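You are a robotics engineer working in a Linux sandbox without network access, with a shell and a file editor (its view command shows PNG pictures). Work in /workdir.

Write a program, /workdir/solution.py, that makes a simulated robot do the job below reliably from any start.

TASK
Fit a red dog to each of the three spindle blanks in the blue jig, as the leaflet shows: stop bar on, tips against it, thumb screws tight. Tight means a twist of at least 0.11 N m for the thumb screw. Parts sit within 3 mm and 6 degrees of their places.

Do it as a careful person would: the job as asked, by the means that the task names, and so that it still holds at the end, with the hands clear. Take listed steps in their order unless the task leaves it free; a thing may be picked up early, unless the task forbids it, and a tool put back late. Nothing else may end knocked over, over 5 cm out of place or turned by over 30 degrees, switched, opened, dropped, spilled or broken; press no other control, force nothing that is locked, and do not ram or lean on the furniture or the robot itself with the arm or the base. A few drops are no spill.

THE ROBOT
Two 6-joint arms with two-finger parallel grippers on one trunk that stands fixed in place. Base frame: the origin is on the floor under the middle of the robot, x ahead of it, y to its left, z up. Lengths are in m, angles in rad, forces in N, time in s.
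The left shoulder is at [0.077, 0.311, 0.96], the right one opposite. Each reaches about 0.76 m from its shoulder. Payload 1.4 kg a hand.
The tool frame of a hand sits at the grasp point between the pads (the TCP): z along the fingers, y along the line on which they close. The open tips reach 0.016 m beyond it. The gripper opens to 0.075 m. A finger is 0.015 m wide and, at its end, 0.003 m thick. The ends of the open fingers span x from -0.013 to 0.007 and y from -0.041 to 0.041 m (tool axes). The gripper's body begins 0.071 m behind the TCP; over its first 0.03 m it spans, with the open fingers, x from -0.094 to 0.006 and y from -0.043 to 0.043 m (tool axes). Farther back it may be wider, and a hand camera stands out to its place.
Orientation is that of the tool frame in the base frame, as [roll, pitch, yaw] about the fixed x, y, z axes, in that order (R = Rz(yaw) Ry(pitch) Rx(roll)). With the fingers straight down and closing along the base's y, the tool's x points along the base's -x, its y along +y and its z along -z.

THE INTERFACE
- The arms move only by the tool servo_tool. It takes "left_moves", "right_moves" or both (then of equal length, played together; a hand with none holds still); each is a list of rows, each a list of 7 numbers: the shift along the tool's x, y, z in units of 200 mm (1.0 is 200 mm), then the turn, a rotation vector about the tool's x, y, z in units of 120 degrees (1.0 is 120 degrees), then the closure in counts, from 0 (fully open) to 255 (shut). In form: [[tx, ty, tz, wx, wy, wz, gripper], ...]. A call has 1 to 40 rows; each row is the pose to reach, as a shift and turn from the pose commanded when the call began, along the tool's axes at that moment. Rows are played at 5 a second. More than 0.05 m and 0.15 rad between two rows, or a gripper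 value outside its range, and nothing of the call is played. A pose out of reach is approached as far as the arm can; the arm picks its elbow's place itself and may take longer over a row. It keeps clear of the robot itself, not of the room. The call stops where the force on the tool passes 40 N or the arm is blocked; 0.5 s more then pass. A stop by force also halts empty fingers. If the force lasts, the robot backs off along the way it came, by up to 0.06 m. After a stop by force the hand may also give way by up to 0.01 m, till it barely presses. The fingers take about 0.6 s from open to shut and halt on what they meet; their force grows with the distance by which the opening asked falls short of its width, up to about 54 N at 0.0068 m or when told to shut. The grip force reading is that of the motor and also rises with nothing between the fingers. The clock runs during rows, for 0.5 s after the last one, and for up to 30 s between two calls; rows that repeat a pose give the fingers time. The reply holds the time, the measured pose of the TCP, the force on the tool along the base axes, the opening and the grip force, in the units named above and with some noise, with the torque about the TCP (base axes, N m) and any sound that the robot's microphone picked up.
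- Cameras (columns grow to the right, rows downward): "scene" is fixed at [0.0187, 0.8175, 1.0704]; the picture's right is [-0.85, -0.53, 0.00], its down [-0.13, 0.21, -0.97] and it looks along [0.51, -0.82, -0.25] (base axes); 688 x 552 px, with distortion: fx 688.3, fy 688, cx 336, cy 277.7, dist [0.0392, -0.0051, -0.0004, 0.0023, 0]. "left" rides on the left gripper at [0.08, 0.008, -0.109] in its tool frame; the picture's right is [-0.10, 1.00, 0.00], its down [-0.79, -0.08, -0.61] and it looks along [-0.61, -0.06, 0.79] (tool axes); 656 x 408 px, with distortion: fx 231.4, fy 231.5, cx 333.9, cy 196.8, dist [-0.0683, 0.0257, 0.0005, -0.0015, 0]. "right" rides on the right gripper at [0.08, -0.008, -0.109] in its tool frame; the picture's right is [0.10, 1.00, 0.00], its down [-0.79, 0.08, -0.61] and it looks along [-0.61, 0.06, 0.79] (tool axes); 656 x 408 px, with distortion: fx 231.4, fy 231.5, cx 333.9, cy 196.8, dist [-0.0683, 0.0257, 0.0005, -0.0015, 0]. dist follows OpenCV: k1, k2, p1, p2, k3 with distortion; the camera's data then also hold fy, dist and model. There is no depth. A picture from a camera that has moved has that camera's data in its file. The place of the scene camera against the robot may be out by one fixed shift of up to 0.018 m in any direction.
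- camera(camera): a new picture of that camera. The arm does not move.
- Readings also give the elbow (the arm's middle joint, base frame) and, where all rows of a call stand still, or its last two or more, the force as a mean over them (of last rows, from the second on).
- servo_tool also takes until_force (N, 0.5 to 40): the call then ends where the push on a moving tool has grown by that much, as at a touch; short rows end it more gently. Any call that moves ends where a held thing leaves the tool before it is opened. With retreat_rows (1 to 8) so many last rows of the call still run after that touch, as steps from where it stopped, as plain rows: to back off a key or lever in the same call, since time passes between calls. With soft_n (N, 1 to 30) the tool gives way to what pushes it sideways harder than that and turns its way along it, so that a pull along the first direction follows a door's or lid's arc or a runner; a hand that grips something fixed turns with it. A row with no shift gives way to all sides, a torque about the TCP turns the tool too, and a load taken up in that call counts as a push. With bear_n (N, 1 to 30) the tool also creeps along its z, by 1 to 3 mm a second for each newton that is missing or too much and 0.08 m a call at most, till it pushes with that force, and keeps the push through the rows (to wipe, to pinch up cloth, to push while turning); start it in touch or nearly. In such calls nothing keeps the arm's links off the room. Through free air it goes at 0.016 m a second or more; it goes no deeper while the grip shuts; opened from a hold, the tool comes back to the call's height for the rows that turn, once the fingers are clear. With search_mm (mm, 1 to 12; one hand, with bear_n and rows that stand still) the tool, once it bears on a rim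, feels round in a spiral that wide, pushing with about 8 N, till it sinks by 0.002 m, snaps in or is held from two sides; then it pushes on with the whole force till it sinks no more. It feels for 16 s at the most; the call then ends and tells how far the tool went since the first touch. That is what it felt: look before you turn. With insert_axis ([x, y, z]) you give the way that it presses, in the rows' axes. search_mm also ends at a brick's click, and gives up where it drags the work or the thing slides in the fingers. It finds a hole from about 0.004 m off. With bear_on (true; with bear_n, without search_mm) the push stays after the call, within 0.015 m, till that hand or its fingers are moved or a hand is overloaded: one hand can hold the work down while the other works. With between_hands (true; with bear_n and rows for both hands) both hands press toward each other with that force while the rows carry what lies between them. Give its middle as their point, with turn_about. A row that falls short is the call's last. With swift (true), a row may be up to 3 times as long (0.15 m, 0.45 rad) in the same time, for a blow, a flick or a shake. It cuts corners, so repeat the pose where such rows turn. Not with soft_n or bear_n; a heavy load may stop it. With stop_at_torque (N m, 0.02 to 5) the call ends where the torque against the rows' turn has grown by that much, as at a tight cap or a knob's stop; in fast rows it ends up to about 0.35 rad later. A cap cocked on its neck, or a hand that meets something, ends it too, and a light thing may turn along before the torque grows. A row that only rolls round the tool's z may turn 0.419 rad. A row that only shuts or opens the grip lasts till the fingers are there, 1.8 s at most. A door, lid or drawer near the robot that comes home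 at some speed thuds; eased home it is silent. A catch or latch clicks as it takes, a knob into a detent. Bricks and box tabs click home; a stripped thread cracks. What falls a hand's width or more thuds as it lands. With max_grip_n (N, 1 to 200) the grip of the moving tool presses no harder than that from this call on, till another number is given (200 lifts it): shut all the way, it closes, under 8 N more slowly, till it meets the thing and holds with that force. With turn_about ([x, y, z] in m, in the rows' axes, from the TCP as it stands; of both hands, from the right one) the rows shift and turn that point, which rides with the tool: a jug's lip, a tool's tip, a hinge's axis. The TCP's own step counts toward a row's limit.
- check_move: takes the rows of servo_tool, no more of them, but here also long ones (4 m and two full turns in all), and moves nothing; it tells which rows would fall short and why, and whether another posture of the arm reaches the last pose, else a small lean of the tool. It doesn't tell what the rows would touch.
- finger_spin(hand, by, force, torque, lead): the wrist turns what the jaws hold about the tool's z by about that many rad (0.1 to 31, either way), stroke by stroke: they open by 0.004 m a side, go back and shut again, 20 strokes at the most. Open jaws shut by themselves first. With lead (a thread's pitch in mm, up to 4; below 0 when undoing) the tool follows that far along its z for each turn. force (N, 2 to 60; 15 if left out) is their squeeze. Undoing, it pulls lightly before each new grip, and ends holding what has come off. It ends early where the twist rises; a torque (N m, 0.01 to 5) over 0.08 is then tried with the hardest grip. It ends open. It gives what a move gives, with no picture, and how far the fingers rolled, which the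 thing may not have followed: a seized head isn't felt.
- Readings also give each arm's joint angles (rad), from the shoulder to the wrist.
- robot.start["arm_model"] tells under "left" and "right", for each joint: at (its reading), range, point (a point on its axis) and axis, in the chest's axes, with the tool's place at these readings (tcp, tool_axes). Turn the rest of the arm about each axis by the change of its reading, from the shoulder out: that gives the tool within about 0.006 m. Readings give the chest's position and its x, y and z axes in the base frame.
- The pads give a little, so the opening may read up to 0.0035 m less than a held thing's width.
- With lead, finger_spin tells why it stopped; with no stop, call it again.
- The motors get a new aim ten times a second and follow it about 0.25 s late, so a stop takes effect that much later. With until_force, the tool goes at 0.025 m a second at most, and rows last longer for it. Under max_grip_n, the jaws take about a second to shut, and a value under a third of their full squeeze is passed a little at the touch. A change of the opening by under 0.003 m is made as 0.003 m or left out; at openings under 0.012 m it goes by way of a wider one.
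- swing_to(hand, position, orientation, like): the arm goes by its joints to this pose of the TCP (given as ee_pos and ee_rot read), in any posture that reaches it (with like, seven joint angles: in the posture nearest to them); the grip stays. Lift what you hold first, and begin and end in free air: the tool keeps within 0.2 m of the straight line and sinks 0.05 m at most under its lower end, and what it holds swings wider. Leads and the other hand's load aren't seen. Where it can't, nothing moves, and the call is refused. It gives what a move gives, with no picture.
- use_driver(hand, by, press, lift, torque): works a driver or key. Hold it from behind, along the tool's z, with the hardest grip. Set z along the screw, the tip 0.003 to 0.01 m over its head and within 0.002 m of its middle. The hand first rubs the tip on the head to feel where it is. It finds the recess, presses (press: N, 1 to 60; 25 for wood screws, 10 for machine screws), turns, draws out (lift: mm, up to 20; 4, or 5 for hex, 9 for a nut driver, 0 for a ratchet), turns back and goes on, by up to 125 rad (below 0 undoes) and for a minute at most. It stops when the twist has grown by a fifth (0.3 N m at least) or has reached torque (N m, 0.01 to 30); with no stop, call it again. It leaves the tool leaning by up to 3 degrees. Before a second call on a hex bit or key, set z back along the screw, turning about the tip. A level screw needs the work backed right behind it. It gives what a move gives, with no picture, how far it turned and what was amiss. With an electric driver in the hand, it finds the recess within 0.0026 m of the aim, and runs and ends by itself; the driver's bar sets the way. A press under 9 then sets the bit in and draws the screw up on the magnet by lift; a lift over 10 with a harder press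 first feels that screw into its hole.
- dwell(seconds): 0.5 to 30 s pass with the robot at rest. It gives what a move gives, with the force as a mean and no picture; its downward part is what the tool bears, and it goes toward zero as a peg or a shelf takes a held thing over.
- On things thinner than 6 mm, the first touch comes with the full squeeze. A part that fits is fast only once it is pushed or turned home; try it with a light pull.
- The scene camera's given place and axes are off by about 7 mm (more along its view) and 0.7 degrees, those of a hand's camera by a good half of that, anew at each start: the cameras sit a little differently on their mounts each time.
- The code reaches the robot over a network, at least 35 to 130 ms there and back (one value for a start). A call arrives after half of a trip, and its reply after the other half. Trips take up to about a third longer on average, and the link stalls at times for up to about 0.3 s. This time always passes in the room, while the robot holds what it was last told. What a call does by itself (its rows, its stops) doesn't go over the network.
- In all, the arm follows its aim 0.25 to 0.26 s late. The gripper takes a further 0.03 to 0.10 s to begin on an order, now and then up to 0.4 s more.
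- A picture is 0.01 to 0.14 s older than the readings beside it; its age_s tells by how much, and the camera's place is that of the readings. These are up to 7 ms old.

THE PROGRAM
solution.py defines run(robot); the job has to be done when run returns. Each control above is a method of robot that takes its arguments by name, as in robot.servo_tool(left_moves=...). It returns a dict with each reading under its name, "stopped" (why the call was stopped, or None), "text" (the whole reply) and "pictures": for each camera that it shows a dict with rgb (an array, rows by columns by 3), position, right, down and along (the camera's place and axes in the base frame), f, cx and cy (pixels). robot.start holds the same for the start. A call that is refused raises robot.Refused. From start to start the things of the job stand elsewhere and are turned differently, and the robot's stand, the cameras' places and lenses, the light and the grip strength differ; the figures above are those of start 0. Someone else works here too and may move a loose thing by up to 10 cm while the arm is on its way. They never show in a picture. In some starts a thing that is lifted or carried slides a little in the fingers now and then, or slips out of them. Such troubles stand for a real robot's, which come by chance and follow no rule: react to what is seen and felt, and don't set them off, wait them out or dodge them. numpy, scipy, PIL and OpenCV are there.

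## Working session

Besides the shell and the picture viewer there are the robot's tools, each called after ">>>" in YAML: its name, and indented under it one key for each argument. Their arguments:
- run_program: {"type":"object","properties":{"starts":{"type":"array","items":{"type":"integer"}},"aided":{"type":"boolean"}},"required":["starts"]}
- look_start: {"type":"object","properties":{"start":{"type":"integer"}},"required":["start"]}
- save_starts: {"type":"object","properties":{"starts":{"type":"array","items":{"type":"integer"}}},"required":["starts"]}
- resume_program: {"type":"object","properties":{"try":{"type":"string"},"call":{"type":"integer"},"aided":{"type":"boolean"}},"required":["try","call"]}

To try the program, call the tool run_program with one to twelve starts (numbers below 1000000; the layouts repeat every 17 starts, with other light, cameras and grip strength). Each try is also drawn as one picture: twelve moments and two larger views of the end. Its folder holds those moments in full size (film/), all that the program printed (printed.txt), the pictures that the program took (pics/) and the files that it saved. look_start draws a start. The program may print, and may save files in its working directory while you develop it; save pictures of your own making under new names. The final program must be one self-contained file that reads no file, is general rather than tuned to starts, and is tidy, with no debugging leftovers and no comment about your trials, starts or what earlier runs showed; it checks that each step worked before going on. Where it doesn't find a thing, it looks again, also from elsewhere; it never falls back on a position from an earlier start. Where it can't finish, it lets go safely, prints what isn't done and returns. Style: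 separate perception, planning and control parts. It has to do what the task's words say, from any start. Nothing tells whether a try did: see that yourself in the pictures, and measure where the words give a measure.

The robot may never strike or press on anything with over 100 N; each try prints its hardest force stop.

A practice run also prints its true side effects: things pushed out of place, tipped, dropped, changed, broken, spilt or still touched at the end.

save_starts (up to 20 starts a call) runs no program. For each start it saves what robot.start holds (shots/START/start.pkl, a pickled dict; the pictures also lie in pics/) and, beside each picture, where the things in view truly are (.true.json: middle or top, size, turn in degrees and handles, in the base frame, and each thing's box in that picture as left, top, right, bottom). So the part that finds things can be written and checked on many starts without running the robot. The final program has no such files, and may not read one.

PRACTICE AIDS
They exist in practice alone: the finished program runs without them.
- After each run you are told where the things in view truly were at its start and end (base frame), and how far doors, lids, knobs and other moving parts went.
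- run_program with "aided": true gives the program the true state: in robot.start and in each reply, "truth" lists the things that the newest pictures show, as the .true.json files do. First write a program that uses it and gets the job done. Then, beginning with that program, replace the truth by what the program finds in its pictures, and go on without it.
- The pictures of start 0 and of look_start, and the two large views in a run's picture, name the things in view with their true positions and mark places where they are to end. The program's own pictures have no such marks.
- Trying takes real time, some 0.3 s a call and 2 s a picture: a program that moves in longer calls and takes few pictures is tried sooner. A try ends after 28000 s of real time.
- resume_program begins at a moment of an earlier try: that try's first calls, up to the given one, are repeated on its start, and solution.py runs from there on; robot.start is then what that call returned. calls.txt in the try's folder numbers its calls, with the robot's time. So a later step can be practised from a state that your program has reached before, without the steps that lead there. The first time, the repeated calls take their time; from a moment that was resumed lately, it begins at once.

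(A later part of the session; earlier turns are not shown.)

```bash
cd /workdir; cat src/60_control.py src/70_cell.py src/75_handling.py
```

```text
# ======================================================================================
# Control
# ======================================================================================

BACKLASH = np.array([2.0, 1.2, 0.6, 0.4, 1.0, 0.5]) / 1000
JOINT_LAG = np.array([2.0, 12.5, 7.0, 6.5, 5.5, 3.7]) / 1000 + BACKLASH
JOINT_STIFFNESS = np.array([80, 80, 80, 10, 10, 10])
ROW_LIMIT = 40
WEIGHTS = {'bar': 1.3, 'dog': 0.6, 'blank': 0.65, 'screw': 0.35}


class Link:
    """The robot and its newest readings."""

    def __init__(self, robot):
        self.robot, self.reply = robot, robot.start

    def order(self, control, **arguments):
        try:
            self.reply = getattr(self.robot, control)(**arguments)
        except self.robot.Refused as refusal:
            raise Setback('the robot refused: %s' % refusal) from None


class Arm:
    """Moves one arm along true joint angles, making up for its offsets and its friction."""

    def __init__(self, link, side):
        self.link, self.side = link, side
        mount = inv(read_pose(link.reply, side)) @ picture_pose(link.reply['pictures'][side])
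        self.calibration = Calibration(side, mount)
        self.ideal = self.calibration.ideal
        self.senses = np.zeros(6)
        self.aim, self.opening, self.adrift = self.readings, WIDE_OPEN, True
        self.trim = np.eye(4)
        self.load = None

    def reading(self, name):
        return np.asarray(self.link.reply[self.side + '_' + name], float)

    @property
    def chain(self):
        return self.calibration.chain.moved(self.trim)

    @property
    def readings(self):
        """The motors' angles less the backlash, in the senses in which they last turned."""
        return self.ideal.joints(read_pose(self.link.reply, self.side)) - BACKLASH * self.senses

    @property
    def joints(self):
        readings = self.readings
        return readings + self.calibration.errors(readings)

    @property
    def pose(self):
        return self.chain.tool(self.joints)

    @property
    def gap(self):
        return float(self.reading('finger_gap'))

    @property
    def is_empty(self):
        return self.gap < 1.5 * MM

    def held(self):
        """The load, where it is now."""
        return self.load.at(self.pose @ self.load.pose)

    def things(self):
        return arm_things(self.chain, self.joints, self.gap)

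    def readings_at(self, joints):
        return joints - self.calibration.errors(joints - self.chain.offsets)

    def trim_by(self, shot):
        """Takes a registered picture's word for where the hand is."""
        joints = shot.readings + self.calibration.errors(shot.readings)
        self.trim = shot.pose @ inv(self.calibration.chain.tool(joints) @ self.calibration.finger_mount)

    def resume_control(self):
        """Aims the arm at where it is, so that its aim is known again."""
        pose = read_pose(self.link.reply, self.side)
        self.aim, self.adrift = self.ideal.joints(pose), True
        with contextlib.suppress(Setback):
            self.link.order('swing_to', hand=self.side, position=pose[:3, 3].tolist(),
                            orientation=self.reading('ee_rot').tolist())
            self.adrift = bool(self.link.reply['stopped'])

    def play(self, aims, openings=None, **options):
        """Sends joint aims, one to a row; tells whether all were played without a stop."""
        steps, last = [], self.aim
        for aim, opening in zip(aims, np.broadcast_to(openings if openings is not None
                                                      else self.opening, len(aims))):
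            steps += [(joints, opening) for joints in resample(self.ideal, [last, aim], 0.046, 0.138)[1:]]
            last = aim
        for first in range(0, len(steps), ROW_LIMIT):
            back, rows = inv(self.ideal.tool(self.aim)), []
            for self.aim, self.opening in steps[first:first + ROW_LIMIT]:
                step = back @ self.ideal.tool(self.aim)
                spin = Rotation.from_matrix(step[:3, :3]).as_rotvec() / (120 * DEG)
                rows.append([*(step[:3, 3] / 0.2).tolist(), *spin.tolist(),
                             round(255 * (1 - float(self.opening) / WIDE_OPEN))])
            self.link.order('servo_tool', **{self.side + '_moves': rows}, **options)
            if self.link.reply['stopped'] or 'out of reach' in self.link.reply['text']:
                self.resume_control()
                return False
        return True

    def force_lead(self, joints, force=0.0, lever=np.zeros(3)):
        """How far the aim must lead the soft joints to bear the load and push at a lever's end."""
        force = np.ones(3) * force
        wrench = np.concatenate([np.cross(lever, force), force], -1)
        wrench[..., 5] += WEIGHTS[self.load.kind] if self.load else 0.0
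        return (self.chain.jacobian(joints) @ wrench[..., None])[..., 0] / JOINT_STIFFNESS

    def leading(self, path, force):
        """Aims that lead the joints along a path, which begins where they are, against friction."""
        wanted = self.readings_at(path)
        pushes = self.force_lead(path, force)
        lead, anchor, aims = np.clip(self.aim - wanted[0] - pushes[0], -JOINT_LAG, JOINT_LAG), wanted[0], []
        for joints, push in zip(wanted[1:], pushes[1:]):
            moving = np.abs(joints - anchor) > 0.0005
            self.senses = np.where(moving, np.sign(joints - anchor), self.senses)
            lead = np.where(moving, self.senses * JOINT_LAG, lead)
            anchor = np.where(moving, joints, anchor)
            aims.append(anchor + lead + push)
        return aims

    def obey(self, aims, **options):
        if not self.play(aims, **options):
            raise Setback('the %s arm was stopped' % self.side)
        if self.load and self.is_empty:
            raise Setback('the %s has slipped out of the hand' % self.load.kind)

    def follow(self, *legs, stride=0.035, force=0.0):
        """Goes through lists of joint waypoints, and comes to rest after each."""
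        if self.adrift:
            self.resume_control()
        path = [self.joints]
        for waypoints in legs:
            path += [*resample(self.chain, [path[-1], *waypoints], stride, min(12 * stride, 0.12))[1:]]
            path += path[-1:]
        self.obey(self.leading(np.array(path), force))

    def joints_for(self, poses):
        joints = self.chain.joints(poses)
        if self.chain.room(np.atleast_2d(joints)).min() < -0.1:
            raise Setback('out of the %s arm\'s reach' % self.side)
        return joints

    def glide(self, *poses, stride=0.006, force=0.0):
        """Goes from tool pose to tool pose in straight lines, pushing with a force."""
        self.follow(*(self.joints_for(straight(start, end)[1:])
                      for start, end in zip((self.pose, *poses), poses)), stride=stride, force=force)

    def settle(self, pose):
        """Goes to a tool pose in free air, and again while friction leaves the hand off it."""
        for _ in range(6):
            self.glide(pose)
            self.relax()
            if norm((self.pose - pose)[:3, 3]) < 1.5 * MM:
                return

    def relax(self):
        """Stops pushing."""
        self.play([self.readings + self.force_lead(self.joints)] * 2)

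    def push(self, forces, point):
        """Pushes from where the hand is with each of some forces in turn, at a point."""
        bearing = self.force_lead(self.joints)
        leads = self.force_lead(self.joints, np.array(forces), point - self.pose[:3, 3]) - bearing
        aims = self.readings + bearing + leads + JOINT_LAG * np.tanh(leads / JOINT_LAG)
        self.senses = np.where(np.abs(leads[-1]) > JOINT_LAG, np.sign(leads[-1]), self.senses)
        self.obey(aims)

    def picture(self, bystanders=()):
        picture = self.link.robot.camera(camera=self.side)['pictures'][self.side]
        readings = self.ideal.joints(picture_pose(picture) @ inv(self.calibration.given_mount))
        shot = Shot(picture, self.side, readings - BACKLASH * self.senses, self.gap, list(bystanders))
        self.calibration.place(shot)
        shot.pose = self.trim @ shot.pose
        return shot

    def set_opening(self, opening, force=None):
        rows = 3 + int(abs(opening - self.gap) / 0.025)
        self.play([self.aim] * rows, opening, **({'max_grip_n': force} if force else {}))
# ======================================================================================
# The work cell: both arms among the things
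# ======================================================================================

def patch(middle, half=0.08, height=0.05):
    """Points spread over a square above the table."""
    return grid(*[np.linspace(-half, half, 5)] * 2, [TABLE_TOP + height]) + np.r_[middle[:2], 0]


class Cell:
    """Moves the arms clear of everything, and keeps the scene up to date with their cameras."""

    def __init__(self, robot):
        self.link = Link(robot)
        self.arms = [Arm(self.link, side) for side in SIDES]
        self.scene = Scene()
        self.unseen = [Thing('unknown', np.eye(4))]

    def other(self, arm):
        return self.arms[arm is self.arms[0]]

    def mover(self, arm, extra=()):
        other = self.other(arm)
        shunned = other.things() + list(extra) + ([other.held()] if other.load else [])
        return Mover(arm.chain, arm.gap, self.scene.things + self.unseen + [FURNITURE], shunned, arm.load)

    def travel(self, arm, joints):
        route = self.mover(arm).route(arm.joints, joints)
        arm.follow(route[1:])

    def park(self, arm):
        arm.trim = np.eye(4)
        if np.abs(arm.joints - rest_joints(arm.chain)).max() > 0.15:
            self.travel(arm, rest_joints(arm.chain))

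    def shoot(self, arm):
        return arm.picture(self.other(arm).things())

    def point_camera(self, arm, probes, reach, eyes=(), keep_off=()):
        """Turns a camera on some points, from a side unlike those of some other eyes."""
        arm.trim = np.eye(4)
        for joints in viewpoints(self.mover(arm, keep_off), arm.calibration.mount, arm.joints,
                                 probes, reach, eyes):
            try:
                route = self.mover(arm).route(arm.joints, joints)
            except Setback:
                continue
            arm.follow(route[1:])
            arm.play([arm.aim])
            return
        raise Setback('no viewpoint for the %s camera' % arm.side)

    def look(self, arm, probes, reach, earlier=()):
        self.point_camera(arm, probes, reach, [shot.eye for shot in earlier])
        return self.shoot(arm)

    def wanted(self):
        held = [arm.load.kind for arm in self.arms if arm.load]
        return {name: kind.count - held.count(name) for name, kind in PARTS.items()}

    def take_in(self, arm, shot):
        """Looks for the fittings not yet found, and calibrates the cameras on those in view."""
        own = arm.calibration
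        own.place(shot)
        for names in (('jig',), BOARDS):
            if names == ('jig',) or len(own.sightings) > 2:
                self.scene.find_fittings(names, shot)
            for fitting in self.scene.all(*names):
                sighting = self.scene.sight(shot, fitting, 0.012 if len(own.sightings) > 3 else 0.06)
                if sighting:
                    own.sightings.append(sighting)
                    calibrate([each.calibration for each in self.arms])
                    own.place(shot)

    def survey_with(self, arm):
        """Calibrates one arm and its camera while it looks over its side of the table."""
        side, shots = np.array([1, arm.chain.sign]), []

        def look_at(middle, half, reach, earlier=()):
            shots.append(self.look(arm, patch(middle, half), reach, earlier))
            return shots[-1]

        for opening, spot in ((0.02, (0.5, 0.1)), (0.045, (0.55, 0.0)), (WIDE_OPEN, (0.5, 0.25))):
            arm.set_opening(opening)
            look_at(spot * side, 0.08, (0.3, 0.4), shots)
        arm.calibration.fit_mount(shots)
        for shot in list(shots):
            self.take_in(arm, shot)
        for spot in ((0.5, -0.15), (0.45, 0.0), (0.62, 0.15), (0.4, 0.3)):
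            if not self.scene.one('jig'):
                self.take_in(arm, look_at(spot * side, 0.08, (0.25, 0.4), shots))
        if not self.scene.one('jig'):
            raise Setback('the jig was not found')
        for _ in range(3):
            self.take_in(arm, look_at(self.scene.one('jig').middle, 0.06, (0.2, 0.3), shots[3:]))
        for spot in ((0.62, 0.25), (0.42, 0.38), (0.36, 0.12)):
            self.take_in(arm, look_at(spot * side, 0.08, (0.22, 0.35)))
        for spot in ((0.5, 0.2), (0.5, 0.35), (0.55, 0.1), (0.4, 0.25)):
            if not self.scene.one(BOARDS[arm.side == 'right']):
                self.take_in(arm, look_at(spot * side, 0.08, (0.22, 0.35), shots[6:]))
        self.park(arm)
        return shots

    def survey(self):
        shots = [shot for arm in self.arms for shot in self.survey_with(arm)]
        for shot in shots:
            self.arms[SIDES.index(shot.side)].calibration.place(shot)
        self.scene.find_leaflet(shots)
        self.scene.update(shots, self.wanted())
        self.scene.things.sort(key=lambda thing: thing.middle[2])
        if self.scene.one('leaflet'):
            self.unseen = []
# ======================================================================================
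# Handling: taking parts up, carrying them and setting them down
# ======================================================================================

INSPECTED = stiffness(1.5 * DEG, 1.2 * MM)
HELD = stiffness(2 * DEG, 2 * MM)
IN_JAWS = stiffness(np.array([3, 12, 3]) * DEG, np.array([2.5, 0.6, 2.5]) * MM)
LIFT = {'bar': 0.035, 'dog': 0.05, 'blank': 0.03, 'screw': 0.035}
HARDEST_GRIP = 200
SEARCH_SPOTS = grid((0.3, 0.46, 0.62), np.arange(-0.45, 0.46, 0.18))


def probes_on(part):
    points = part.shape.points
    return carry(part.pose, points[::len(points) // 40])


class Handler(Cell):
    """Moves parts about the cell."""

    def __init__(self, robot):
        super().__init__(robot)
        self.last_seen = np.array([0.45, 0.2])
        self.random = np.random.default_rng(0)

    def look_twice(self, probes, reach):
        """Two pictures of some points, from different sides, by the nearer arm."""
        arm = min(self.arms, key=lambda arm: norm(arm.chain.base[:3, 3] - probes.mean(0)))
        self.park(self.other(arm))
        arm.set_opening(0.06)
        first = self.look(arm, probes, reach)
        return [first, self.look(arm, probes, reach, [first])]

    def search(self, kind):
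        """Looks over the table, outward from where a part was last seen, until none is missing."""
        spots = SEARCH_SPOTS + self.random.uniform(-0.03, 0.03, SEARCH_SPOTS.shape)
        for spot in [self.last_seen, *spots[np.argsort(norm(spots - self.last_seen, axis=1))]]:
            if len(self.scene.all(kind)) >= PARTS[kind].count:
                return
            self.scene.note('search', kind, spot)
            with contextlib.suppress(Setback):
                self.scene.update(self.look_twice(patch(spot, 0.07, 0.02), (0.18, 0.3)), self.wanted())

    def inspect(self, part):
        """Looks closely at a loose part; gives it as it lies now."""
        self.last_seen, kind = part.middle[:2], part.kind
        shots = self.look_twice(probes_on(part), (0.13, 0.25))
        self.scene.register(shots)
        self.scene.things.remove(part)
        part = self.scene.adopt(kind, self.scene.recognise(kind, part.pose[:3, 3], shots, [part.pose]))
        self.scene.update(shots, self.wanted())
        if part not in self.scene.things:
            raise Setback('the %s is not where it was' % kind)
        return part

    def take(self, arm, part, transfer):
        """Grips a part, steering by the hand's camera, and lifts it."""
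        self.park(self.other(arm))
        approach, up = inv(part.pose) @ transfer.tool, way_out(transfer.tool)
        arm.trim = np.eye(4)
        self.travel(arm, arm.joints_for(shift(HOVER * up) @ transfer.tool))
        arm.set_opening(transfer.opening)
        for height in (0.4 * HOVER, 0):
            shot = self.shoot(arm)
            self.scene.locate(shot)
            lost = self.scene.shows(shot, part) and not self.scene.track([shot], part, INSPECTED)
            if lost or norm((part.pose @ approach - transfer.tool)[:3, 3]) > 0.01:
                raise Setback('the %s is not where it was' % part.kind)
            arm.trim_by(shot)
            (arm.glide if height else arm.settle)(shift(height * up) @ part.pose @ approach)
        self.scene.note('approach', twist_between(part.pose @ approach, arm.pose))
        if norm((part.pose @ approach - arm.pose)[:3, 3]) > 0.012:
            raise Setback('the hand does not get to the %s' % part.kind)
        arm.set_opening(0, HARDEST_GRIP)
        self.scene.note('gap', arm.gap, transfer.width, twist_between(part.pose @ approach, arm.pose))
        if arm.is_empty or not -5.5 * MM < arm.gap - transfer.width < 2.5 * MM:
            arm.set_opening(max(transfer.opening, arm.gap + SIDE_ROOM))
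            raise Setback('the jaws did not meet the %s as planned' % part.kind)
        self.scene.things.remove(part)
        miss = np.clip((inv(arm.pose) @ part.pose @ approach)[:3, 3], -4 * MM, 4 * MM)
        arm.load = part.at(shift(miss * [1, 0, 1]) @ inv(transfer.grip))
        self.lift(arm)

    def lift(self, arm):
        """Lifts the load clear and sees how it is held; a blank is first drawn out of its dog."""
        part = arm.held()
        for dog in self.scene.all('dog') if part.kind == 'blank' else ():
            *aside, along = carry(inv(part.pose), dog.pose[:3, 3])
            draw = along + (BLANK_LENGTH / 2 + 12) * MM
            if norm(aside) < 5 * MM and 0 < draw < 0.04:
                arm.glide(shift(draw * part.pose[:3, 2]) @ arm.pose, stride=0.003)
        arm.glide(shift(LIFT[part.kind] * Z) @ arm.pose)
        self.check_hold(arm)

    def check_hold(self, arm):
        """Sees how the load lies in the jaws."""
        shot = self.shoot(arm)
        shot.pose, shot.bystanders = arm.calibration.finger_mount, []
        near = np.arange(-6, 7, 1.5) * MM
        turns = turn(Y, np.arange(-24, 25, 6) * DEG)
        guesses = try_poses([shot], arm.load.kind, turns @ arm.load.pose, grid(near, [0], near), [], 1)
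        fits = [align([shot], [arm.load.at(pose)], [IN_JAWS], shot_weights=[FIXED])
                for pose in [arm.load.pose] + best_few(guesses, 3, 0.003, 8 * DEG)]
        fit = likeliest(fits, arm.load.pose)
        self.scene.note('hold', [(f.match[0].round(2), f.support[0]) for f in fits], twist_between(arm.load.pose, fit.poses[1]))
        arm.load.pose = fit.poses[1]

    def way_in(self, arm, place):
        """The poses along which the arm can bring its load to a place, if it can."""
        hold = Grips(inv(arm.load.pose)[None], np.array([arm.gap]), np.zeros(1))
        return Deliveries(arm.chain, place, hold, self.scene.things + [FURNITURE], True).best(0)

    def bring(self, arm, way):
        """Carries the load to the start of its way in."""
        self.park(self.other(arm))
        arm.trim = np.eye(4)
        self.travel(arm, arm.joints_for(way[0] @ inv(arm.load.pose)))

    def watch(self, arm, way):
        """Has the other camera watch the load on its way in, if it can."""
        helper, tools = self.other(arm), way @ inv(arm.load.pose)
        keep_off = [thing for tool in (tools[1], shift(HOVER * Z) @ tools[0])
                    for thing in arm_things(arm.chain, arm.chain.joints(tool), arm.gap)]
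        probes = probes_on(arm.load.at(way[1]))
        if arm.load.kind == 'screw':
            probes = probes[probes[:, 2] < way[1, 2, 3] - HEAD_HEIGHT * MM]
        helper.set_opening(0.06)
        for reach in ((0.12, 0.36), (0.3, 0.48)):
            with contextlib.suppress(Setback):
                return self.point_camera(helper, probes, reach,
                                         [(tools[1] @ arm.calibration.mount)[:3, 3]], keep_off)

    def both_shots(self, arm):
        """Pictures of both cameras, the arm's own first, placed by the jig."""
        shots = [self.shoot(arm), self.shoot(self.other(arm))]
        for shot in shots:
            self.scene.locate(shot, [arm.held()] if arm.load else [])
        return shots

    def observe(self, arm, pressing=False):
        """Measures the load against the jig; unless the hand is bent by pressing, steers by that."""
        shots, trim = self.both_shots(arm), arm.trim
        arm.trim_by(shots[0])
        shots[1].bystanders, part = arm.things(), arm.held()
        slipped = arm.pose @ turn(Y, np.arange(-20, 21, 4) * DEG) @ arm.load.pose
        if not self.scene.track(shots, part, HELD, slipped):
            raise Setback('the %s is not in the hand as expected' % part.kind)
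        if pressing:
            arm.trim = trim
        else:
            arm.load.pose = inv(arm.pose) @ part.pose
        return part.pose

    def move_load(self, arm, *poses, stride=0.004, force=0.0):
        arm.glide(*(pose @ inv(arm.load.pose) for pose in poses), stride=stride, force=force)

    def let_go(self, arm):
        """Opens the jaws a little and draws them off the part; gives the part."""
        part = arm.held()
        self.scene.things.append(part)
        self.last_seen, arm.load = part.middle[:2], None
        arm.set_opening(arm.gap + SIDE_ROOM + MM)
        arm.glide(shift(HOVER * way_out(arm.pose)) @ arm.pose)
        return part

    def set_aside(self, arm, places=()):
        """Lays the load on the table, at the first of some places that the hold allows or anyhow."""
        anyhow = upright_releases(arm.chain, arm.load, self.scene.things)
        for place in itertools.chain(places, anyhow):
            way = self.way_in(arm, place)
            if way is not None:
                self.bring(arm, way)
                tool = way[-1] @ inv(arm.load.pose)
                sunk = TABLE_TOP - skin_of(hand_things(tool, arm.gap))[:, 2].min()
                arm.glide(shift(max(sunk, 0) * Z) @ tool, stride=0.004, force=-Z)
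                arm.relax()
                self.let_go(arm).pose = way[-1]
                return
        raise Setback('the %s cannot be laid down' % arm.load.kind)

    def withdraw(self, arm):
        """Gets a hand out from among the things, and takes stock of what it holds."""
        arm.resume_control()
        if arm.load and arm.is_empty:
            self.last_seen, arm.load = arm.pose[:2, 3], None
        if arm.gap < 0.03 and not arm.load and arm.reading('grip_force') > 5:
            arm.set_opening(arm.gap + SIDE_ROOM)
        for _ in range(3):
            if distances(carry(arm.pose, self.mover(arm).points), self.scene.things + [FURNITURE],
                         HOVER).min() > 0.015:
                break
            if arm.load:
                self.lift(arm)
            else:
                arm.glide(shift(HOVER * way_out(arm.pose)) @ arm.pose)
        if arm.load:
            self.check_hold(arm)
```

```bash
cd /workdir; cat src/80_fitting.py src/90_job.py; cat build.py; cat dev/hooks.py
```

```text
# ======================================================================================
# Fitting: the parts into the jig
# ======================================================================================

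LEAN = 7 * DEG
DOG_TIP = -DOG_TAIL * MM * Z
TIP_GAP = 1.2 * MM
IN_THREAD = stiffness(1 * DEG, np.array([0.4, 0.4, 2]) * MM)
LIGHT_GRIP, FIRM_GRIP, GRIP_STEP = 8, 27, 9
SEATED_TWIST, TIGHT_TWIST = 0.06, 0.16


def raised(pose, height):
    return shift(height * MM * Z) @ pose


class Fitter(Handler):
    """Seats held parts. Each seat method begins at the start of a way in, with the other camera
    on it, and ends ready to let go."""

    def seat_bar(self, arm, way):
        """Lowers the bar over the chamfered pins."""
        entry, bias = raised(way[-1], PIN_TOP - PIN_BLOCK_TOP), np.zeros(3)
        for _ in range(5):
            self.move_load(arm, raised(entry, 18), shift(bias) @ raised(entry, 10))
            self.observe(arm)
            self.move_load(arm, shift(bias) @ raised(entry, -4), stride=0.003)
            arm.push([1.5 * sway - 3 * Z for sway in (0 * X, X, Y, -X, -Y, X, Y, -X, -Y, 0 * X)], entry[:3, 3])
            miss = self.observe(arm, pressing=True)[:3, 3] - entry[:3, 3]
            self.scene.note('bar miss', miss * 1e3)
            if miss[2] < -3.5 * MM:
                self.move_load(arm, raised(way[-1], -1), force=-2 * Z)
                arm.relax()
                return
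            arm.relax()
            bias[:2] -= 0.3 * miss[:2]
        raise Setback('the bar does not go on the pins')

    def feel_in(self, arm, entry, tip, directions, short, snug):
        """Lands a tip leaning, short of a hole, and drags it on until its low edge has dropped in.

        entry is the part's pose with the tip in the hole's mouth.
        """
        mouth = carry(entry, tip)
        for direction in directions:
            leaning = shift(-short * direction) @ swivel(entry, mouth, LEAN * np.cross(Z, direction))
            self.move_load(arm, raised(leaning, 20), raised(leaning, 11))
            self.observe(arm)
            self.move_load(arm, raised(leaning, -1.5), stride=0.003)
            arm.push([drag * direction - 2 * Z for drag in (0, 1, 1.5, 2, 2.5, 3, 3.5, 3.5)],
                     carry(arm.held().pose, tip))
            miss = carry(self.observe(arm, pressing=True), tip) - mouth
            self.scene.note('tip miss', miss * 1e3, direction, list(arm.joints.round(2)))
            depth, aside = -miss[2], norm(miss[:2])
            if depth > 0.8 * MM and aside < (6 * MM if depth > 3 * MM else snug + 0.4 * depth):
                return
            arm.relax()
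        raise Setback('the %s does not find its hole' % arm.load.kind)

    def seat_dog(self, arm, way):
        entry = raised(way[-1], SLOT_TOP - BORE_HEIGHT + DOG_TAIL)
        corners = unit(grid((-1, 1), (-1, 1), [0])) @ self.scene.one('jig').pose[:3, :3].T
        inward = sorted(corners, key=lambda corner: corner @ (entry - arm.chain.base)[:3, 3])
        self.feel_in(arm, entry, DOG_TIP, inward[:2] * 2, 3 * MM, 1.3 * MM)
        self.move_load(arm, raised(entry, -5), raised(way[-1], -1), stride=0.003, force=-2.5 * Z)
        self.scene.note('dog down', twist_between(way[-1], arm.held().pose), arm.reading('force'))
        arm.relax()

    def seat_blank(self, arm, way):
        """Lays the blank in its notches and slides it through the dog."""
        laid, ahead = way[-2], -way[-1][:3, 2]
        self.move_load(arm, raised(laid, 20), raised(laid, 11))
        self.observe(arm)
        self.move_load(arm, raised(laid, -1), stride=0.003, force=-Z)
        self.move_load(arm, way[-1], stride=0.002, force=2 * ahead - 2 * Z)
        for push in (3, 4, 5, 5):
            self.scene.note('slid', twist_between(way[-1], arm.held().pose), arm.reading('force'))
            if (arm.held().pose - way[-1])[:3, 3] @ ahead > -5 * MM:
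                arm.relax()
                return
            arm.push([push * ahead - Z] * 3, arm.pose[:3, 3])
        raise Setback('the blank does not slide through the dog')

    def is_home(self, blank, slot):
        """Sees whether the tip of a blank is against the bar."""
        home = blank_pose(self.scene.one('jig'), slot, 0)
        shots = self.look_twice(probes_on(blank.at(home)), (0.13, 0.25))
        short = self.scene.gauge_along(shots, blank, home, np.arange(-2, 20, 0.25) * MM)
        self.scene.note('short', short)
        if short < TIP_GAP:
            blank.pose = home
        return short < TIP_GAP

    def push_home(self, blank, slot):
        """Pushes a blank by its collar until the tip is against the bar."""
        home = blank_pose(self.scene.one('jig'), slot, 0)
        obstacles = self.scene.others(blank) + [FURNITURE]
        arm, path, cost = min(((arm, *plan_push(arm.calibration.chain, home, obstacles))
                               for arm in self.arms), key=lambda plan: plan[2])
        self.scene.note('push', arm.side, cost)
        if path is None:
            raise Setback('there is no way to push the blank')
        hover, behind, touch = path
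        for overtravel in (10, 16, 22):
            self.park(self.other(arm))
            arm.set_opening(0, LIGHT_GRIP)
            arm.trim = np.eye(4)
            self.travel(arm, arm.joints_for(hover))
            shot = self.shoot(arm)
            self.scene.locate(shot)
            arm.trim_by(shot)
            arm.glide(behind)
            arm.glide(shift(-overtravel * MM * home[:3, 2]) @ touch, stride=0.003)
            self.scene.note('pushed', twist_between(touch, arm.pose), arm.reading('force'))
            arm.glide(behind, hover)
            if self.is_home(blank, slot):
                return
        raise Setback('the blank does not come up to the bar')

    def seat_screw(self, arm, way):
        """Stands the screw in the mouth of the threaded hole."""
        entry = raised(way[-1], SCREW_START)
        inward = unit((arm.chain.base - entry)[:3, 3] * [1, 1, 0])
        directions = turn(Z, np.array([0, 0, 40, -40, 0]) * DEG)[:, :3, :3] @ inward
        self.feel_in(arm, entry, SCREW_TIP * MM * Z, directions, 1.5 * MM, 0.9 * MM)
        self.move_load(arm, raised(entry, -3), way[-1], stride=0.003, force=-2.5 * Z)
        arm.relax()

    def gauge(self, arm, screw, dog):
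        """How deep a screw stands in its dog, in mm; the hand steers by the same picture."""
        shot = self.shoot(arm)
        self.scene.locate(shot)
        arm.trim_by(shot)
        if not self.scene.track([shot], screw, IN_THREAD):
            raise Setback('the screw is not seen in its dog')
        depth = screw_depth(dog, screw.pose)
        screw.pose = screw_pose(dog, depth)
        return depth

    def stroke(self, arm, path, grip, limit=np.inf):
        """Turns a screw along a path, or until two readings of the twist pass a limit, and goes
        back open. Gives the twist."""
        arm.set_opening(0, grip)
        twists, done = [], 1
        for leg in np.array_split(path[1:], max(len(path) // 4, 2) if limit < np.inf else 1):
            arm.follow(leg, force=-1.5 * Z)
            twists, done = twists[-1:] + [arm.reading('moment')[2]], done + len(leg)
            if len(twists) == 2 and min(twists) > limit:
                break
        self.scene.note('stroke', grip, done, arm.gap, twists, arm.reading('force'))
        arm.relax()
        arm.set_opening(TURNING_GAP)
        arm.follow(path[:done][::-1])
        return min(twists)

    def tighten(self, screw, dog):
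        """Runs a screw in with a light grip, which slips at the seat, then tightens it with a firm one."""
        screw.pose = screw_pose(dog, screw_depth(dog, screw.pose))
        obstacles = self.scene.others(screw) + [FURNITURE]
        arm, grips, merit = max(((arm, *plan_strokes(arm.calibration.chain, dog, obstacles))
                                 for arm in self.arms), key=lambda plan: plan[2])
        self.scene.note('strokes', arm.side, merit, len(grips))
        if not merit:
            raise Setback('there is no way to turn the screw')
        self.park(self.other(arm))
        arm.set_opening(TURNING_GAP)
        arm.trim = np.eye(4)
        self.travel(arm, arm.joints_for(raised(screw.pose @ grips[0], 28)))
        for height in (12, 0):
            depth = self.gauge(arm, screw, dog)
            arm.glide(raised(screw.pose @ grips[0], height))
        depths, twists, grip = [depth], [0.0], LIGHT_GRIP
        for _ in range(45):
            path, running = arm.joints_for(screw.pose @ grips), np.median(twists)
            firm = grip > LIGHT_GRIP
            twist = self.stroke(arm, path, grip, running + TIGHT_TWIST if firm else np.inf)
            twists += [] if firm else [twist]
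            depths.append(self.gauge(arm, screw, dog))
            self.scene.note('depth', depths[-1])
            near_seat = depths[-1] > SCREW_END - 1.5
            if firm and near_seat and twist > running + TIGHT_TWIST:
                arm.glide(shift(HOVER * way_out(arm.pose)) @ arm.pose)
                return
            if near_seat and twist > running + SEATED_TWIST:
                grip = max(grip + GRIP_STEP, FIRM_GRIP)
            elif not (firm and near_seat):
                stalled = len(depths) > 3 and depths[-1] < depths[-4] + 0.3
                grip = FIRM_GRIP if stalled else LIGHT_GRIP
        raise Setback('the screw does not come tight')
# ======================================================================================
# The job
# ======================================================================================

ATTEMPTS, TIME_LIMIT = 15, 4500


class Job(Fitter):
    """Works through the steps of the leaflet, and starts a step over after a setback."""

    def __init__(self, robot):
        super().__init__(robot)
        self.done, self.setbacks, self.fumbles = 0, 0, 0
        self.dogs, self.blanks, self.tried = {}, {}, []

    def lying_in(self, place):
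        return [part for part in self.scene.loose(place.kind)
                if norm((part.pose - place.pose)[:3, 3]) < 0.025]

    def choose(self, place):
        """The part that was last seen or handled; another one after many setbacks."""
        self.search(place.kind)
        parts = self.lying_in(place) or self.scene.loose(place.kind)
        if not parts:
            raise Setback('no %s was found' % place.kind)
        return parts[-1 - self.setbacks // 3 % len(parts)]

    def staging(self, arm, place, planned):
        """Places at which to lay the load down for a better grip, a planned one first."""
        yield from planned
        chains, obstacles = [each.calibration.chain for each in self.arms], self.scene.things + [FURNITURE]
        deliveries = [Deliveries(chain, place, GRIPS[place.kind], obstacles) for chain in chains]
        for _, aside in staging_places(chains, arm.held(), deliveries, obstacles):
            yield aside

    def put(self, place, seat):
        """Gets a part into a place, by way of the table if it needs another grip; gives the part."""
        for _ in range(5):
            arm, planned = next((arm for arm in self.arms if arm.load), None), []
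            if arm is None:
                part = self.inspect(self.choose(place))
                if place.holds(part):
                    return part
                k, transfer = plan_transfer([each.calibration.chain for each in self.arms], part, place,
                                            self.scene.others(part) + [FURNITURE], self.tried)
                arm, planned = self.arms[k], [] if transfer.place is place else [transfer.place]
                self.scene.note('plan', arm.side, transfer.cost, transfer.place is place, pstr(transfer.grip), list(arm.chain.joints(transfer.tool).round(2)))
                self.tried, self.fumbles = self.tried + [transfer.tool], 0
                self.take(arm, part, transfer)
            way = self.way_in(arm, place) if self.fumbles < 2 else None
            self.fumbles += 1
            if way is None:
                self.scene.note('aside')
                self.set_aside(arm, self.staging(arm, place, planned))
                continue
            self.bring(arm, way)
            self.watch(arm, way)
            seat(arm, way)
            part = self.let_go(arm)
            seen = self.scene.track(self.both_shots(arm), part, HELD, [place.home(part.pose)])
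            self.scene.note('confirm', place.kind, seen, twist_between(place.home(part.pose), part.pose))
            if seen and place.holds(part):
                return part
        raise Setback('the %s does not get into its place' % place.kind)

    def fit_bar(self):
        place = bar_place(self.scene.one('jig'))
        bar = self.put(place, self.seat_bar)
        bar.pose, bar.seated = place.home(bar.pose), True

    def fit_dog(self, slot):
        place = dog_place(self.scene.one('jig'), slot)
        dog = self.dogs[slot] = self.put(place, self.seat_dog)
        dog.pose, dog.seated = place.home(dog.pose), True

    def fit_blank(self, slot):
        blank = self.blanks[slot] = self.put(blank_place(self.scene.one('jig'), slot), self.seat_blank)
        self.push_home(blank, slot)
        blank.seated = True

    def check_tip(self, slot):
        """Makes sure that a blank still lies against the bar before it is clamped."""
        blank = self.blanks[slot]
        blank.seated = blank.seated and self.is_home(blank, slot)
        if not blank.seated:
            self.fit_blank(slot)

    def fit_screw(self, slot):
        screw = self.put(screw_place(self.dogs[slot]), self.seat_screw)
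        self.tighten(screw, self.dogs[slot])
        screw.seated = True

    def steps(self):
        """The name of each step, its method and that method's arguments."""
        steps = [('finding the things', self.survey), ('stop bar', self.fit_bar)]
        for stage in ({'dog': self.fit_dog}, {'blank': self.fit_blank},
                      {'tip': self.check_tip, 'thumb screw': self.fit_screw}):
            steps += [(where + ' ' + what, method, slot)
                      for where, slot in zip(('far', 'middle', 'near'), SLOT_X)
                      for what, method in stage.items()]
        return steps

    def recover(self):
        """Gets both hands clear after a setback, an empty one first."""
        for arm in sorted(self.arms, key=lambda arm: arm.load is not None):
            with contextlib.suppress(Setback):
                self.withdraw(arm)
                if not arm.load:
                    self.park(arm)

    def work(self):
        """Does the steps in their order; gives the names of those that are not done."""
        steps = self.steps()
        while (self.done < len(steps) and self.setbacks < ATTEMPTS
               and self.link.reply['clock'] < TIME_LIMIT):
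            name, method, *arguments = steps[self.done]
            try:
                method(*arguments)
                self.done, self.setbacks, self.tried = self.done + 1, 0, []
                checkpoint(self, name.replace(' ', '_'))
            except Setback as setback:
                print('%s: %s' % (name, setback))
                self.setbacks += 1
                checkpoint(self, 'setback')
                self.recover()
        return [name for name, *_ in steps[self.done:]]

    def stand_back(self):
        """Lays down whatever is still held and takes both hands clear."""
        for arm in sorted(self.arms, key=lambda arm: arm.load is None) * 2:
            try:
                if arm.load:
                    self.set_aside(arm)
                self.park(arm)
            except Setback:
                self.recover()


def run(robot):
    job = Job(robot)
    undone = job.work()
    job.stand_back()
    print('Not done: ' + ', '.join(undone) if undone else 'All three dogs are fitted and tight.')
"""dev: concatenates src/*.py; `build.py NAME` appends dev/NAME.py and the dev hooks"""
import glob, sys, os
os.chdir('/workdir')
def source():
    return '\n\n\n'.join(open(f).read().strip('\n') for f in sorted(glob.glob('src/[0-9]*.py')))+'\n'
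if __name__=='__main__':
    text=source(); open('dev/lib.py','w').write(text)
    if len(sys.argv)>1:
        if sys.argv[1]!='final':
            text+='\n\n'+open('dev/hooks.py').read()+'\n\n'+open('dev/%s.py'%sys.argv[1]).read()
        open('solution.py','w').write(text)
    print(len(text.splitlines()),'lines')
# ---------------- dev hooks ----------------
import pickle, time, sys, os, traceback
np.set_printoptions(precision=2, suppress=True, linewidth=170)
import builtins, re, warnings
warnings.filterwarnings('ignore', 'Gimbal')
NOTES = []
def print(*a, **k):
    if 'TAP' not in globals() or 'file' in k: return builtins.print(*a, **k)
    line = ' '.join(str(x) for x in a); NOTES.append(line)
    with open('notes.txt', 'a') as f: f.write(line + '\n')
def digest(L):
    out = []
    for l in L:
        if l.startswith('checkpoint') and 'setback' not in l: w = l.split(); out.append('%s@%s' % (w[2].replace('_thumb', '').replace('finding_the_things', 'survey').replace('far_', 'f').replace('middle_', 'm').replace('near_', 'n'), w[1]))
        elif l.startswith('checkpoint'): out[-1] += '@' + l.split()[1] + '\n'
        elif re.match(r'#\d+ (aside|search)', l): out.append(l.split()[1])
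        elif re.match(r'#\d+ (tip|bar) miss', l): out.append('.')
        elif re.match(r'#\d+ short', l): out.append('s%.1f' % (float(l.split()[2]) * 1e3))
        elif re.match(r'#\d+ stroke [2-9]\d', l): out.append('T' + l.split()[2] + ':' + re.search(r'\((.*?)\)', l).group(1).replace(' ', '/'))
        elif l.strip() and not l.startswith(('#', 'resumed')): out.append('!!' + l.strip().replace('hand out of reach, approached as far as the arm can', 'short')[:150])
    return ' '.join(out).replace('. .', '..').replace('. .', '..')
def _getstate(s):
    d = {**s.__dict__}
    if 'pic' in d: d['rgb'] = None; d['covered'] = np.packbits(d['covered'])
    return d
PICS = {}
def _setstate(s, d):
    s.__dict__.update(d)
    if d['rgb'] is None:
        import glob
        folder, k = s.pic
        if folder not in PICS: PICS[folder] = sorted((f for f in glob.glob(folder + '/pics/*.png') if not os.path.basename(f).startswith('000')), key=lambda f: int(os.path.basename(f).split('_')[0]))
        s.rgb = cv2.imread(PICS[folder][k])[..., ::-1].copy(); s.covered = np.unpackbits(s.covered).reshape(s.rgb.shape[:2]) > 0
Shot.__getstate__ = _getstate; Shot.__setstate__ = _setstate
class Tap:
    """logs calls"""
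    def __init__(s, robot):
        s._r = robot; s.shots = []; s.start = robot.start; s.Refused = robot.Refused; s.n = 0; s.log = []; s.truth = robot.start.get('truth'); s.t0 = time.time(); s.clock = robot.start.get('clock', 0)
    def __getattr__(s, name):
        if name.startswith('_'): raise AttributeError(name)
        f = getattr(s._r, name)
        def g(**kw):
            try: r = f(**kw)
            except s.Refused as e:
                print('REFUSED', name, e); raise
            s.n += 1; s.clock = r.get('clock', s.clock)
            if r.get('truth'): s.truth = r['truth']
            odd = [l for l in r.get('text', '').split('\n') if l.strip() and name != 'camera' and not l.startswith(('left_', 'right_', 'clock', 'chest')) and 'joints allow a turn' not in l]
            if odd or r.get('stopped'): print('   [#%d %s: %s]' % (s.n, name, ' | '.join(odd)[:300] or r['stopped']))
            return r
        return g
import copyreg
class _P(pickle.Pickler):
    def persistent_id(s, o):
        if isinstance(o, Tap): return 'robot'
class _U(pickle.Unpickler):
    robot = None
    def persistent_load(s, pid): return s.robot
    def find_class(s, m, n): return globals()[n] if n in globals() and not m.startswith(('numpy', 'scipy', 'builtins')) else super().find_class(m, n)
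import types
_mod = sys.modules.setdefault('job_state', types.ModuleType('job_state'))
for _c in [v for v in list(globals().values()) if isinstance(v, type) and v.__module__ == globals().get('__name__', 'builtins')]:
    try: _c.__module__ = 'job_state'; setattr(_mod, _c.__name__, _c)
    except Exception: pass
def dump(o, f):
    with open(f, 'wb') as h: _P(h).dump(o)
def undump(f, robot=None):
    with open(f, 'rb') as h:
        u = _U(h); u.robot = robot; return u.load()
def pstr(T):
    return '%s rpy %s' % ((T[:3, 3] * 1000).round(1), np.degrees(Rotation.from_matrix(T[:3, :3]).as_euler('xyz')).round(1))
def tstr(t): return 'rot %s mm %s' % (np.degrees(t[:3]).round(2), (t[3:] * 1000).round(2))
def draw(shot, things, k=2, box=None, gamma=.8, dots=True):
    from PIL import Image, ImageDraw
    box = box or (0, 0, shot.rgb.shape[1], shot.rgb.shape[0])
    im = Image.fromarray((255 * (shot.rgb / 255.) ** gamma).astype('uint8')).crop(box); im = im.resize((int(im.width * k), int(im.height * k)), Image.BICUBIC); d = ImageDraw.Draw(im)
    for t in things:
        if hasattr(t.shape, 'points') and dots:
            for u in (outline(shot, shot.pose, t, [o for o in things if o is not t] + shot.bystanders)[1] - box[:2] + .5) * k - .5:
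                d.ellipse([u[0] - .6, u[1] - .6, u[0] + .6, u[1] + .6], fill=(255, 0, 255))
    return im
def tile(ims, out, cols=2):
    from PIL import Image
    w = max(i.width for i in ims); h = max(i.height for i in ims); W = Image.new('RGB', (w * cols, h * ((len(ims) + cols - 1) // cols)))
    for i, im in enumerate(ims): W.paste(im, ((i % cols) * w, (i // cols) * h))
    W.save(out)
def around(shot, p, half=60):
    u = shot.pixels(np.asarray(p)); x = int(np.clip(u[0], half, 656 - half)); y = int(np.clip(u[1], half, 408 - half)); return (x - half, y - half, x + half, y + half)

RESUME = '/workdir/dev/resume.txt'
def begin(robot, make):
    """dev: wraps the robot, loads a checkpoint when resuming"""
    tap = Tap(robot); global TAP; TAP = tap
    if robot.start.get('clock', 0) > 1:
        f = open(RESUME).read().strip(); job = undump(f, tap); job.__class__ = make; job.arms[0].link.reply = robot.start; tap.n = int(f.split('ck_')[1].split('.')[0].split('_')[0]); print('resumed', f, 'clock', tap.clock)
    else: job = make(tap)
    return tap, job
def checkpoint(job, tag=''):
    dump(job, 'ck_%d_%s.pkl' % (TAP.n, tag)); print('checkpoint', TAP.n, tag, 'clock', TAP.clock, 'cpu %.0f' % time.process_time(), flush=True)
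_shoot = Cell.shoot
def _tapped(s, arm):
    sh = _shoot(s, arm); sh.truth = TAP.truth; sh.n = TAP.n; sh.pic = (os.getcwd(), len(TAP.shots)); TAP.shots.append(None); return sh
Cell.shoot = _tapped

def _fmt(x):
    if isinstance(x, np.ndarray) and x.shape == (6,) and np.abs(x[3:]).max() < 0.2: return tstr(x)
    if isinstance(x, (float, np.floating)): return '%.4g' % x
    if isinstance(x, (list, tuple)): return '(' + ' '.join(_fmt(y) for y in x) + ')'
    return str(x)
QUIET = {'sight', 'fitting', 'leaflet'}
def _note(s, *a):
    if a[0] not in QUIET and 'TAP' in globals(): print('#%d' % TAP.n, *[_fmt(x) for x in a], flush=True)
Scene.note = _note
_track = Scene.track
def _tracked(s, shots, part, *a, **k):
    if 'TAP' in globals(): dump((s, shots, part, a, k), 'tr_%03d.pkl' % TAP.n)
    ok = _track(s, shots, part, *a, **k)
    if 'TAP' in globals() and DRAW:
        tile([draw(sh, s.others(part) + [part], 3, around(sh, part.middle, 90)) for sh in shots], 'tr_%03d.jpg' % TAP.n, len(shots))
    return ok
DRAW = True
Scene.track = _tracked
def injig(cell, pose):
    return inv(cell.scene.one('jig').pose) @ pose

def _dumping(cls, name):
    f = getattr(cls, name)
    def g(s, *a, **k):
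        if 'TAP' in globals(): dump((s, a, k), '%s_%03d_%d.pkl' % (name, TAP.n, next(_COUNT)))
        return f(s, *a, **k)
    setattr(cls, name, g)
_COUNT = itertools.count()
for _n in DUMPED if 'DUMPED' in globals() else ('recognise',): _dumping(Scene, _n)

_follow = Arm.follow
def _followed(s, *legs, **k):
    q0 = s.joints
    _follow(s, *legs, **k)
    if 'TAP' in globals():
        end = np.array(legs[-1][-1]); prev = np.array(legs[-2][-1]) if len(legs) > 1 else np.array(legs[-1][-2]) if len(legs[-1]) > 1 and k.get('stride', 1) > .02 else q0
        with open('moves.txt', 'a') as f: print(TAP.n, int(s.side == 'right'), k.get('stride', .035), norm(k.get('force', 0)), WEIGHTS[s.load.kind] if s.load else 0, *end, *(s.joints - end), *(end - prev), *s.senses, *twist_between(s.chain.tool(end), s.pose)[3:], file=f)
Arm.follow = _followed
```

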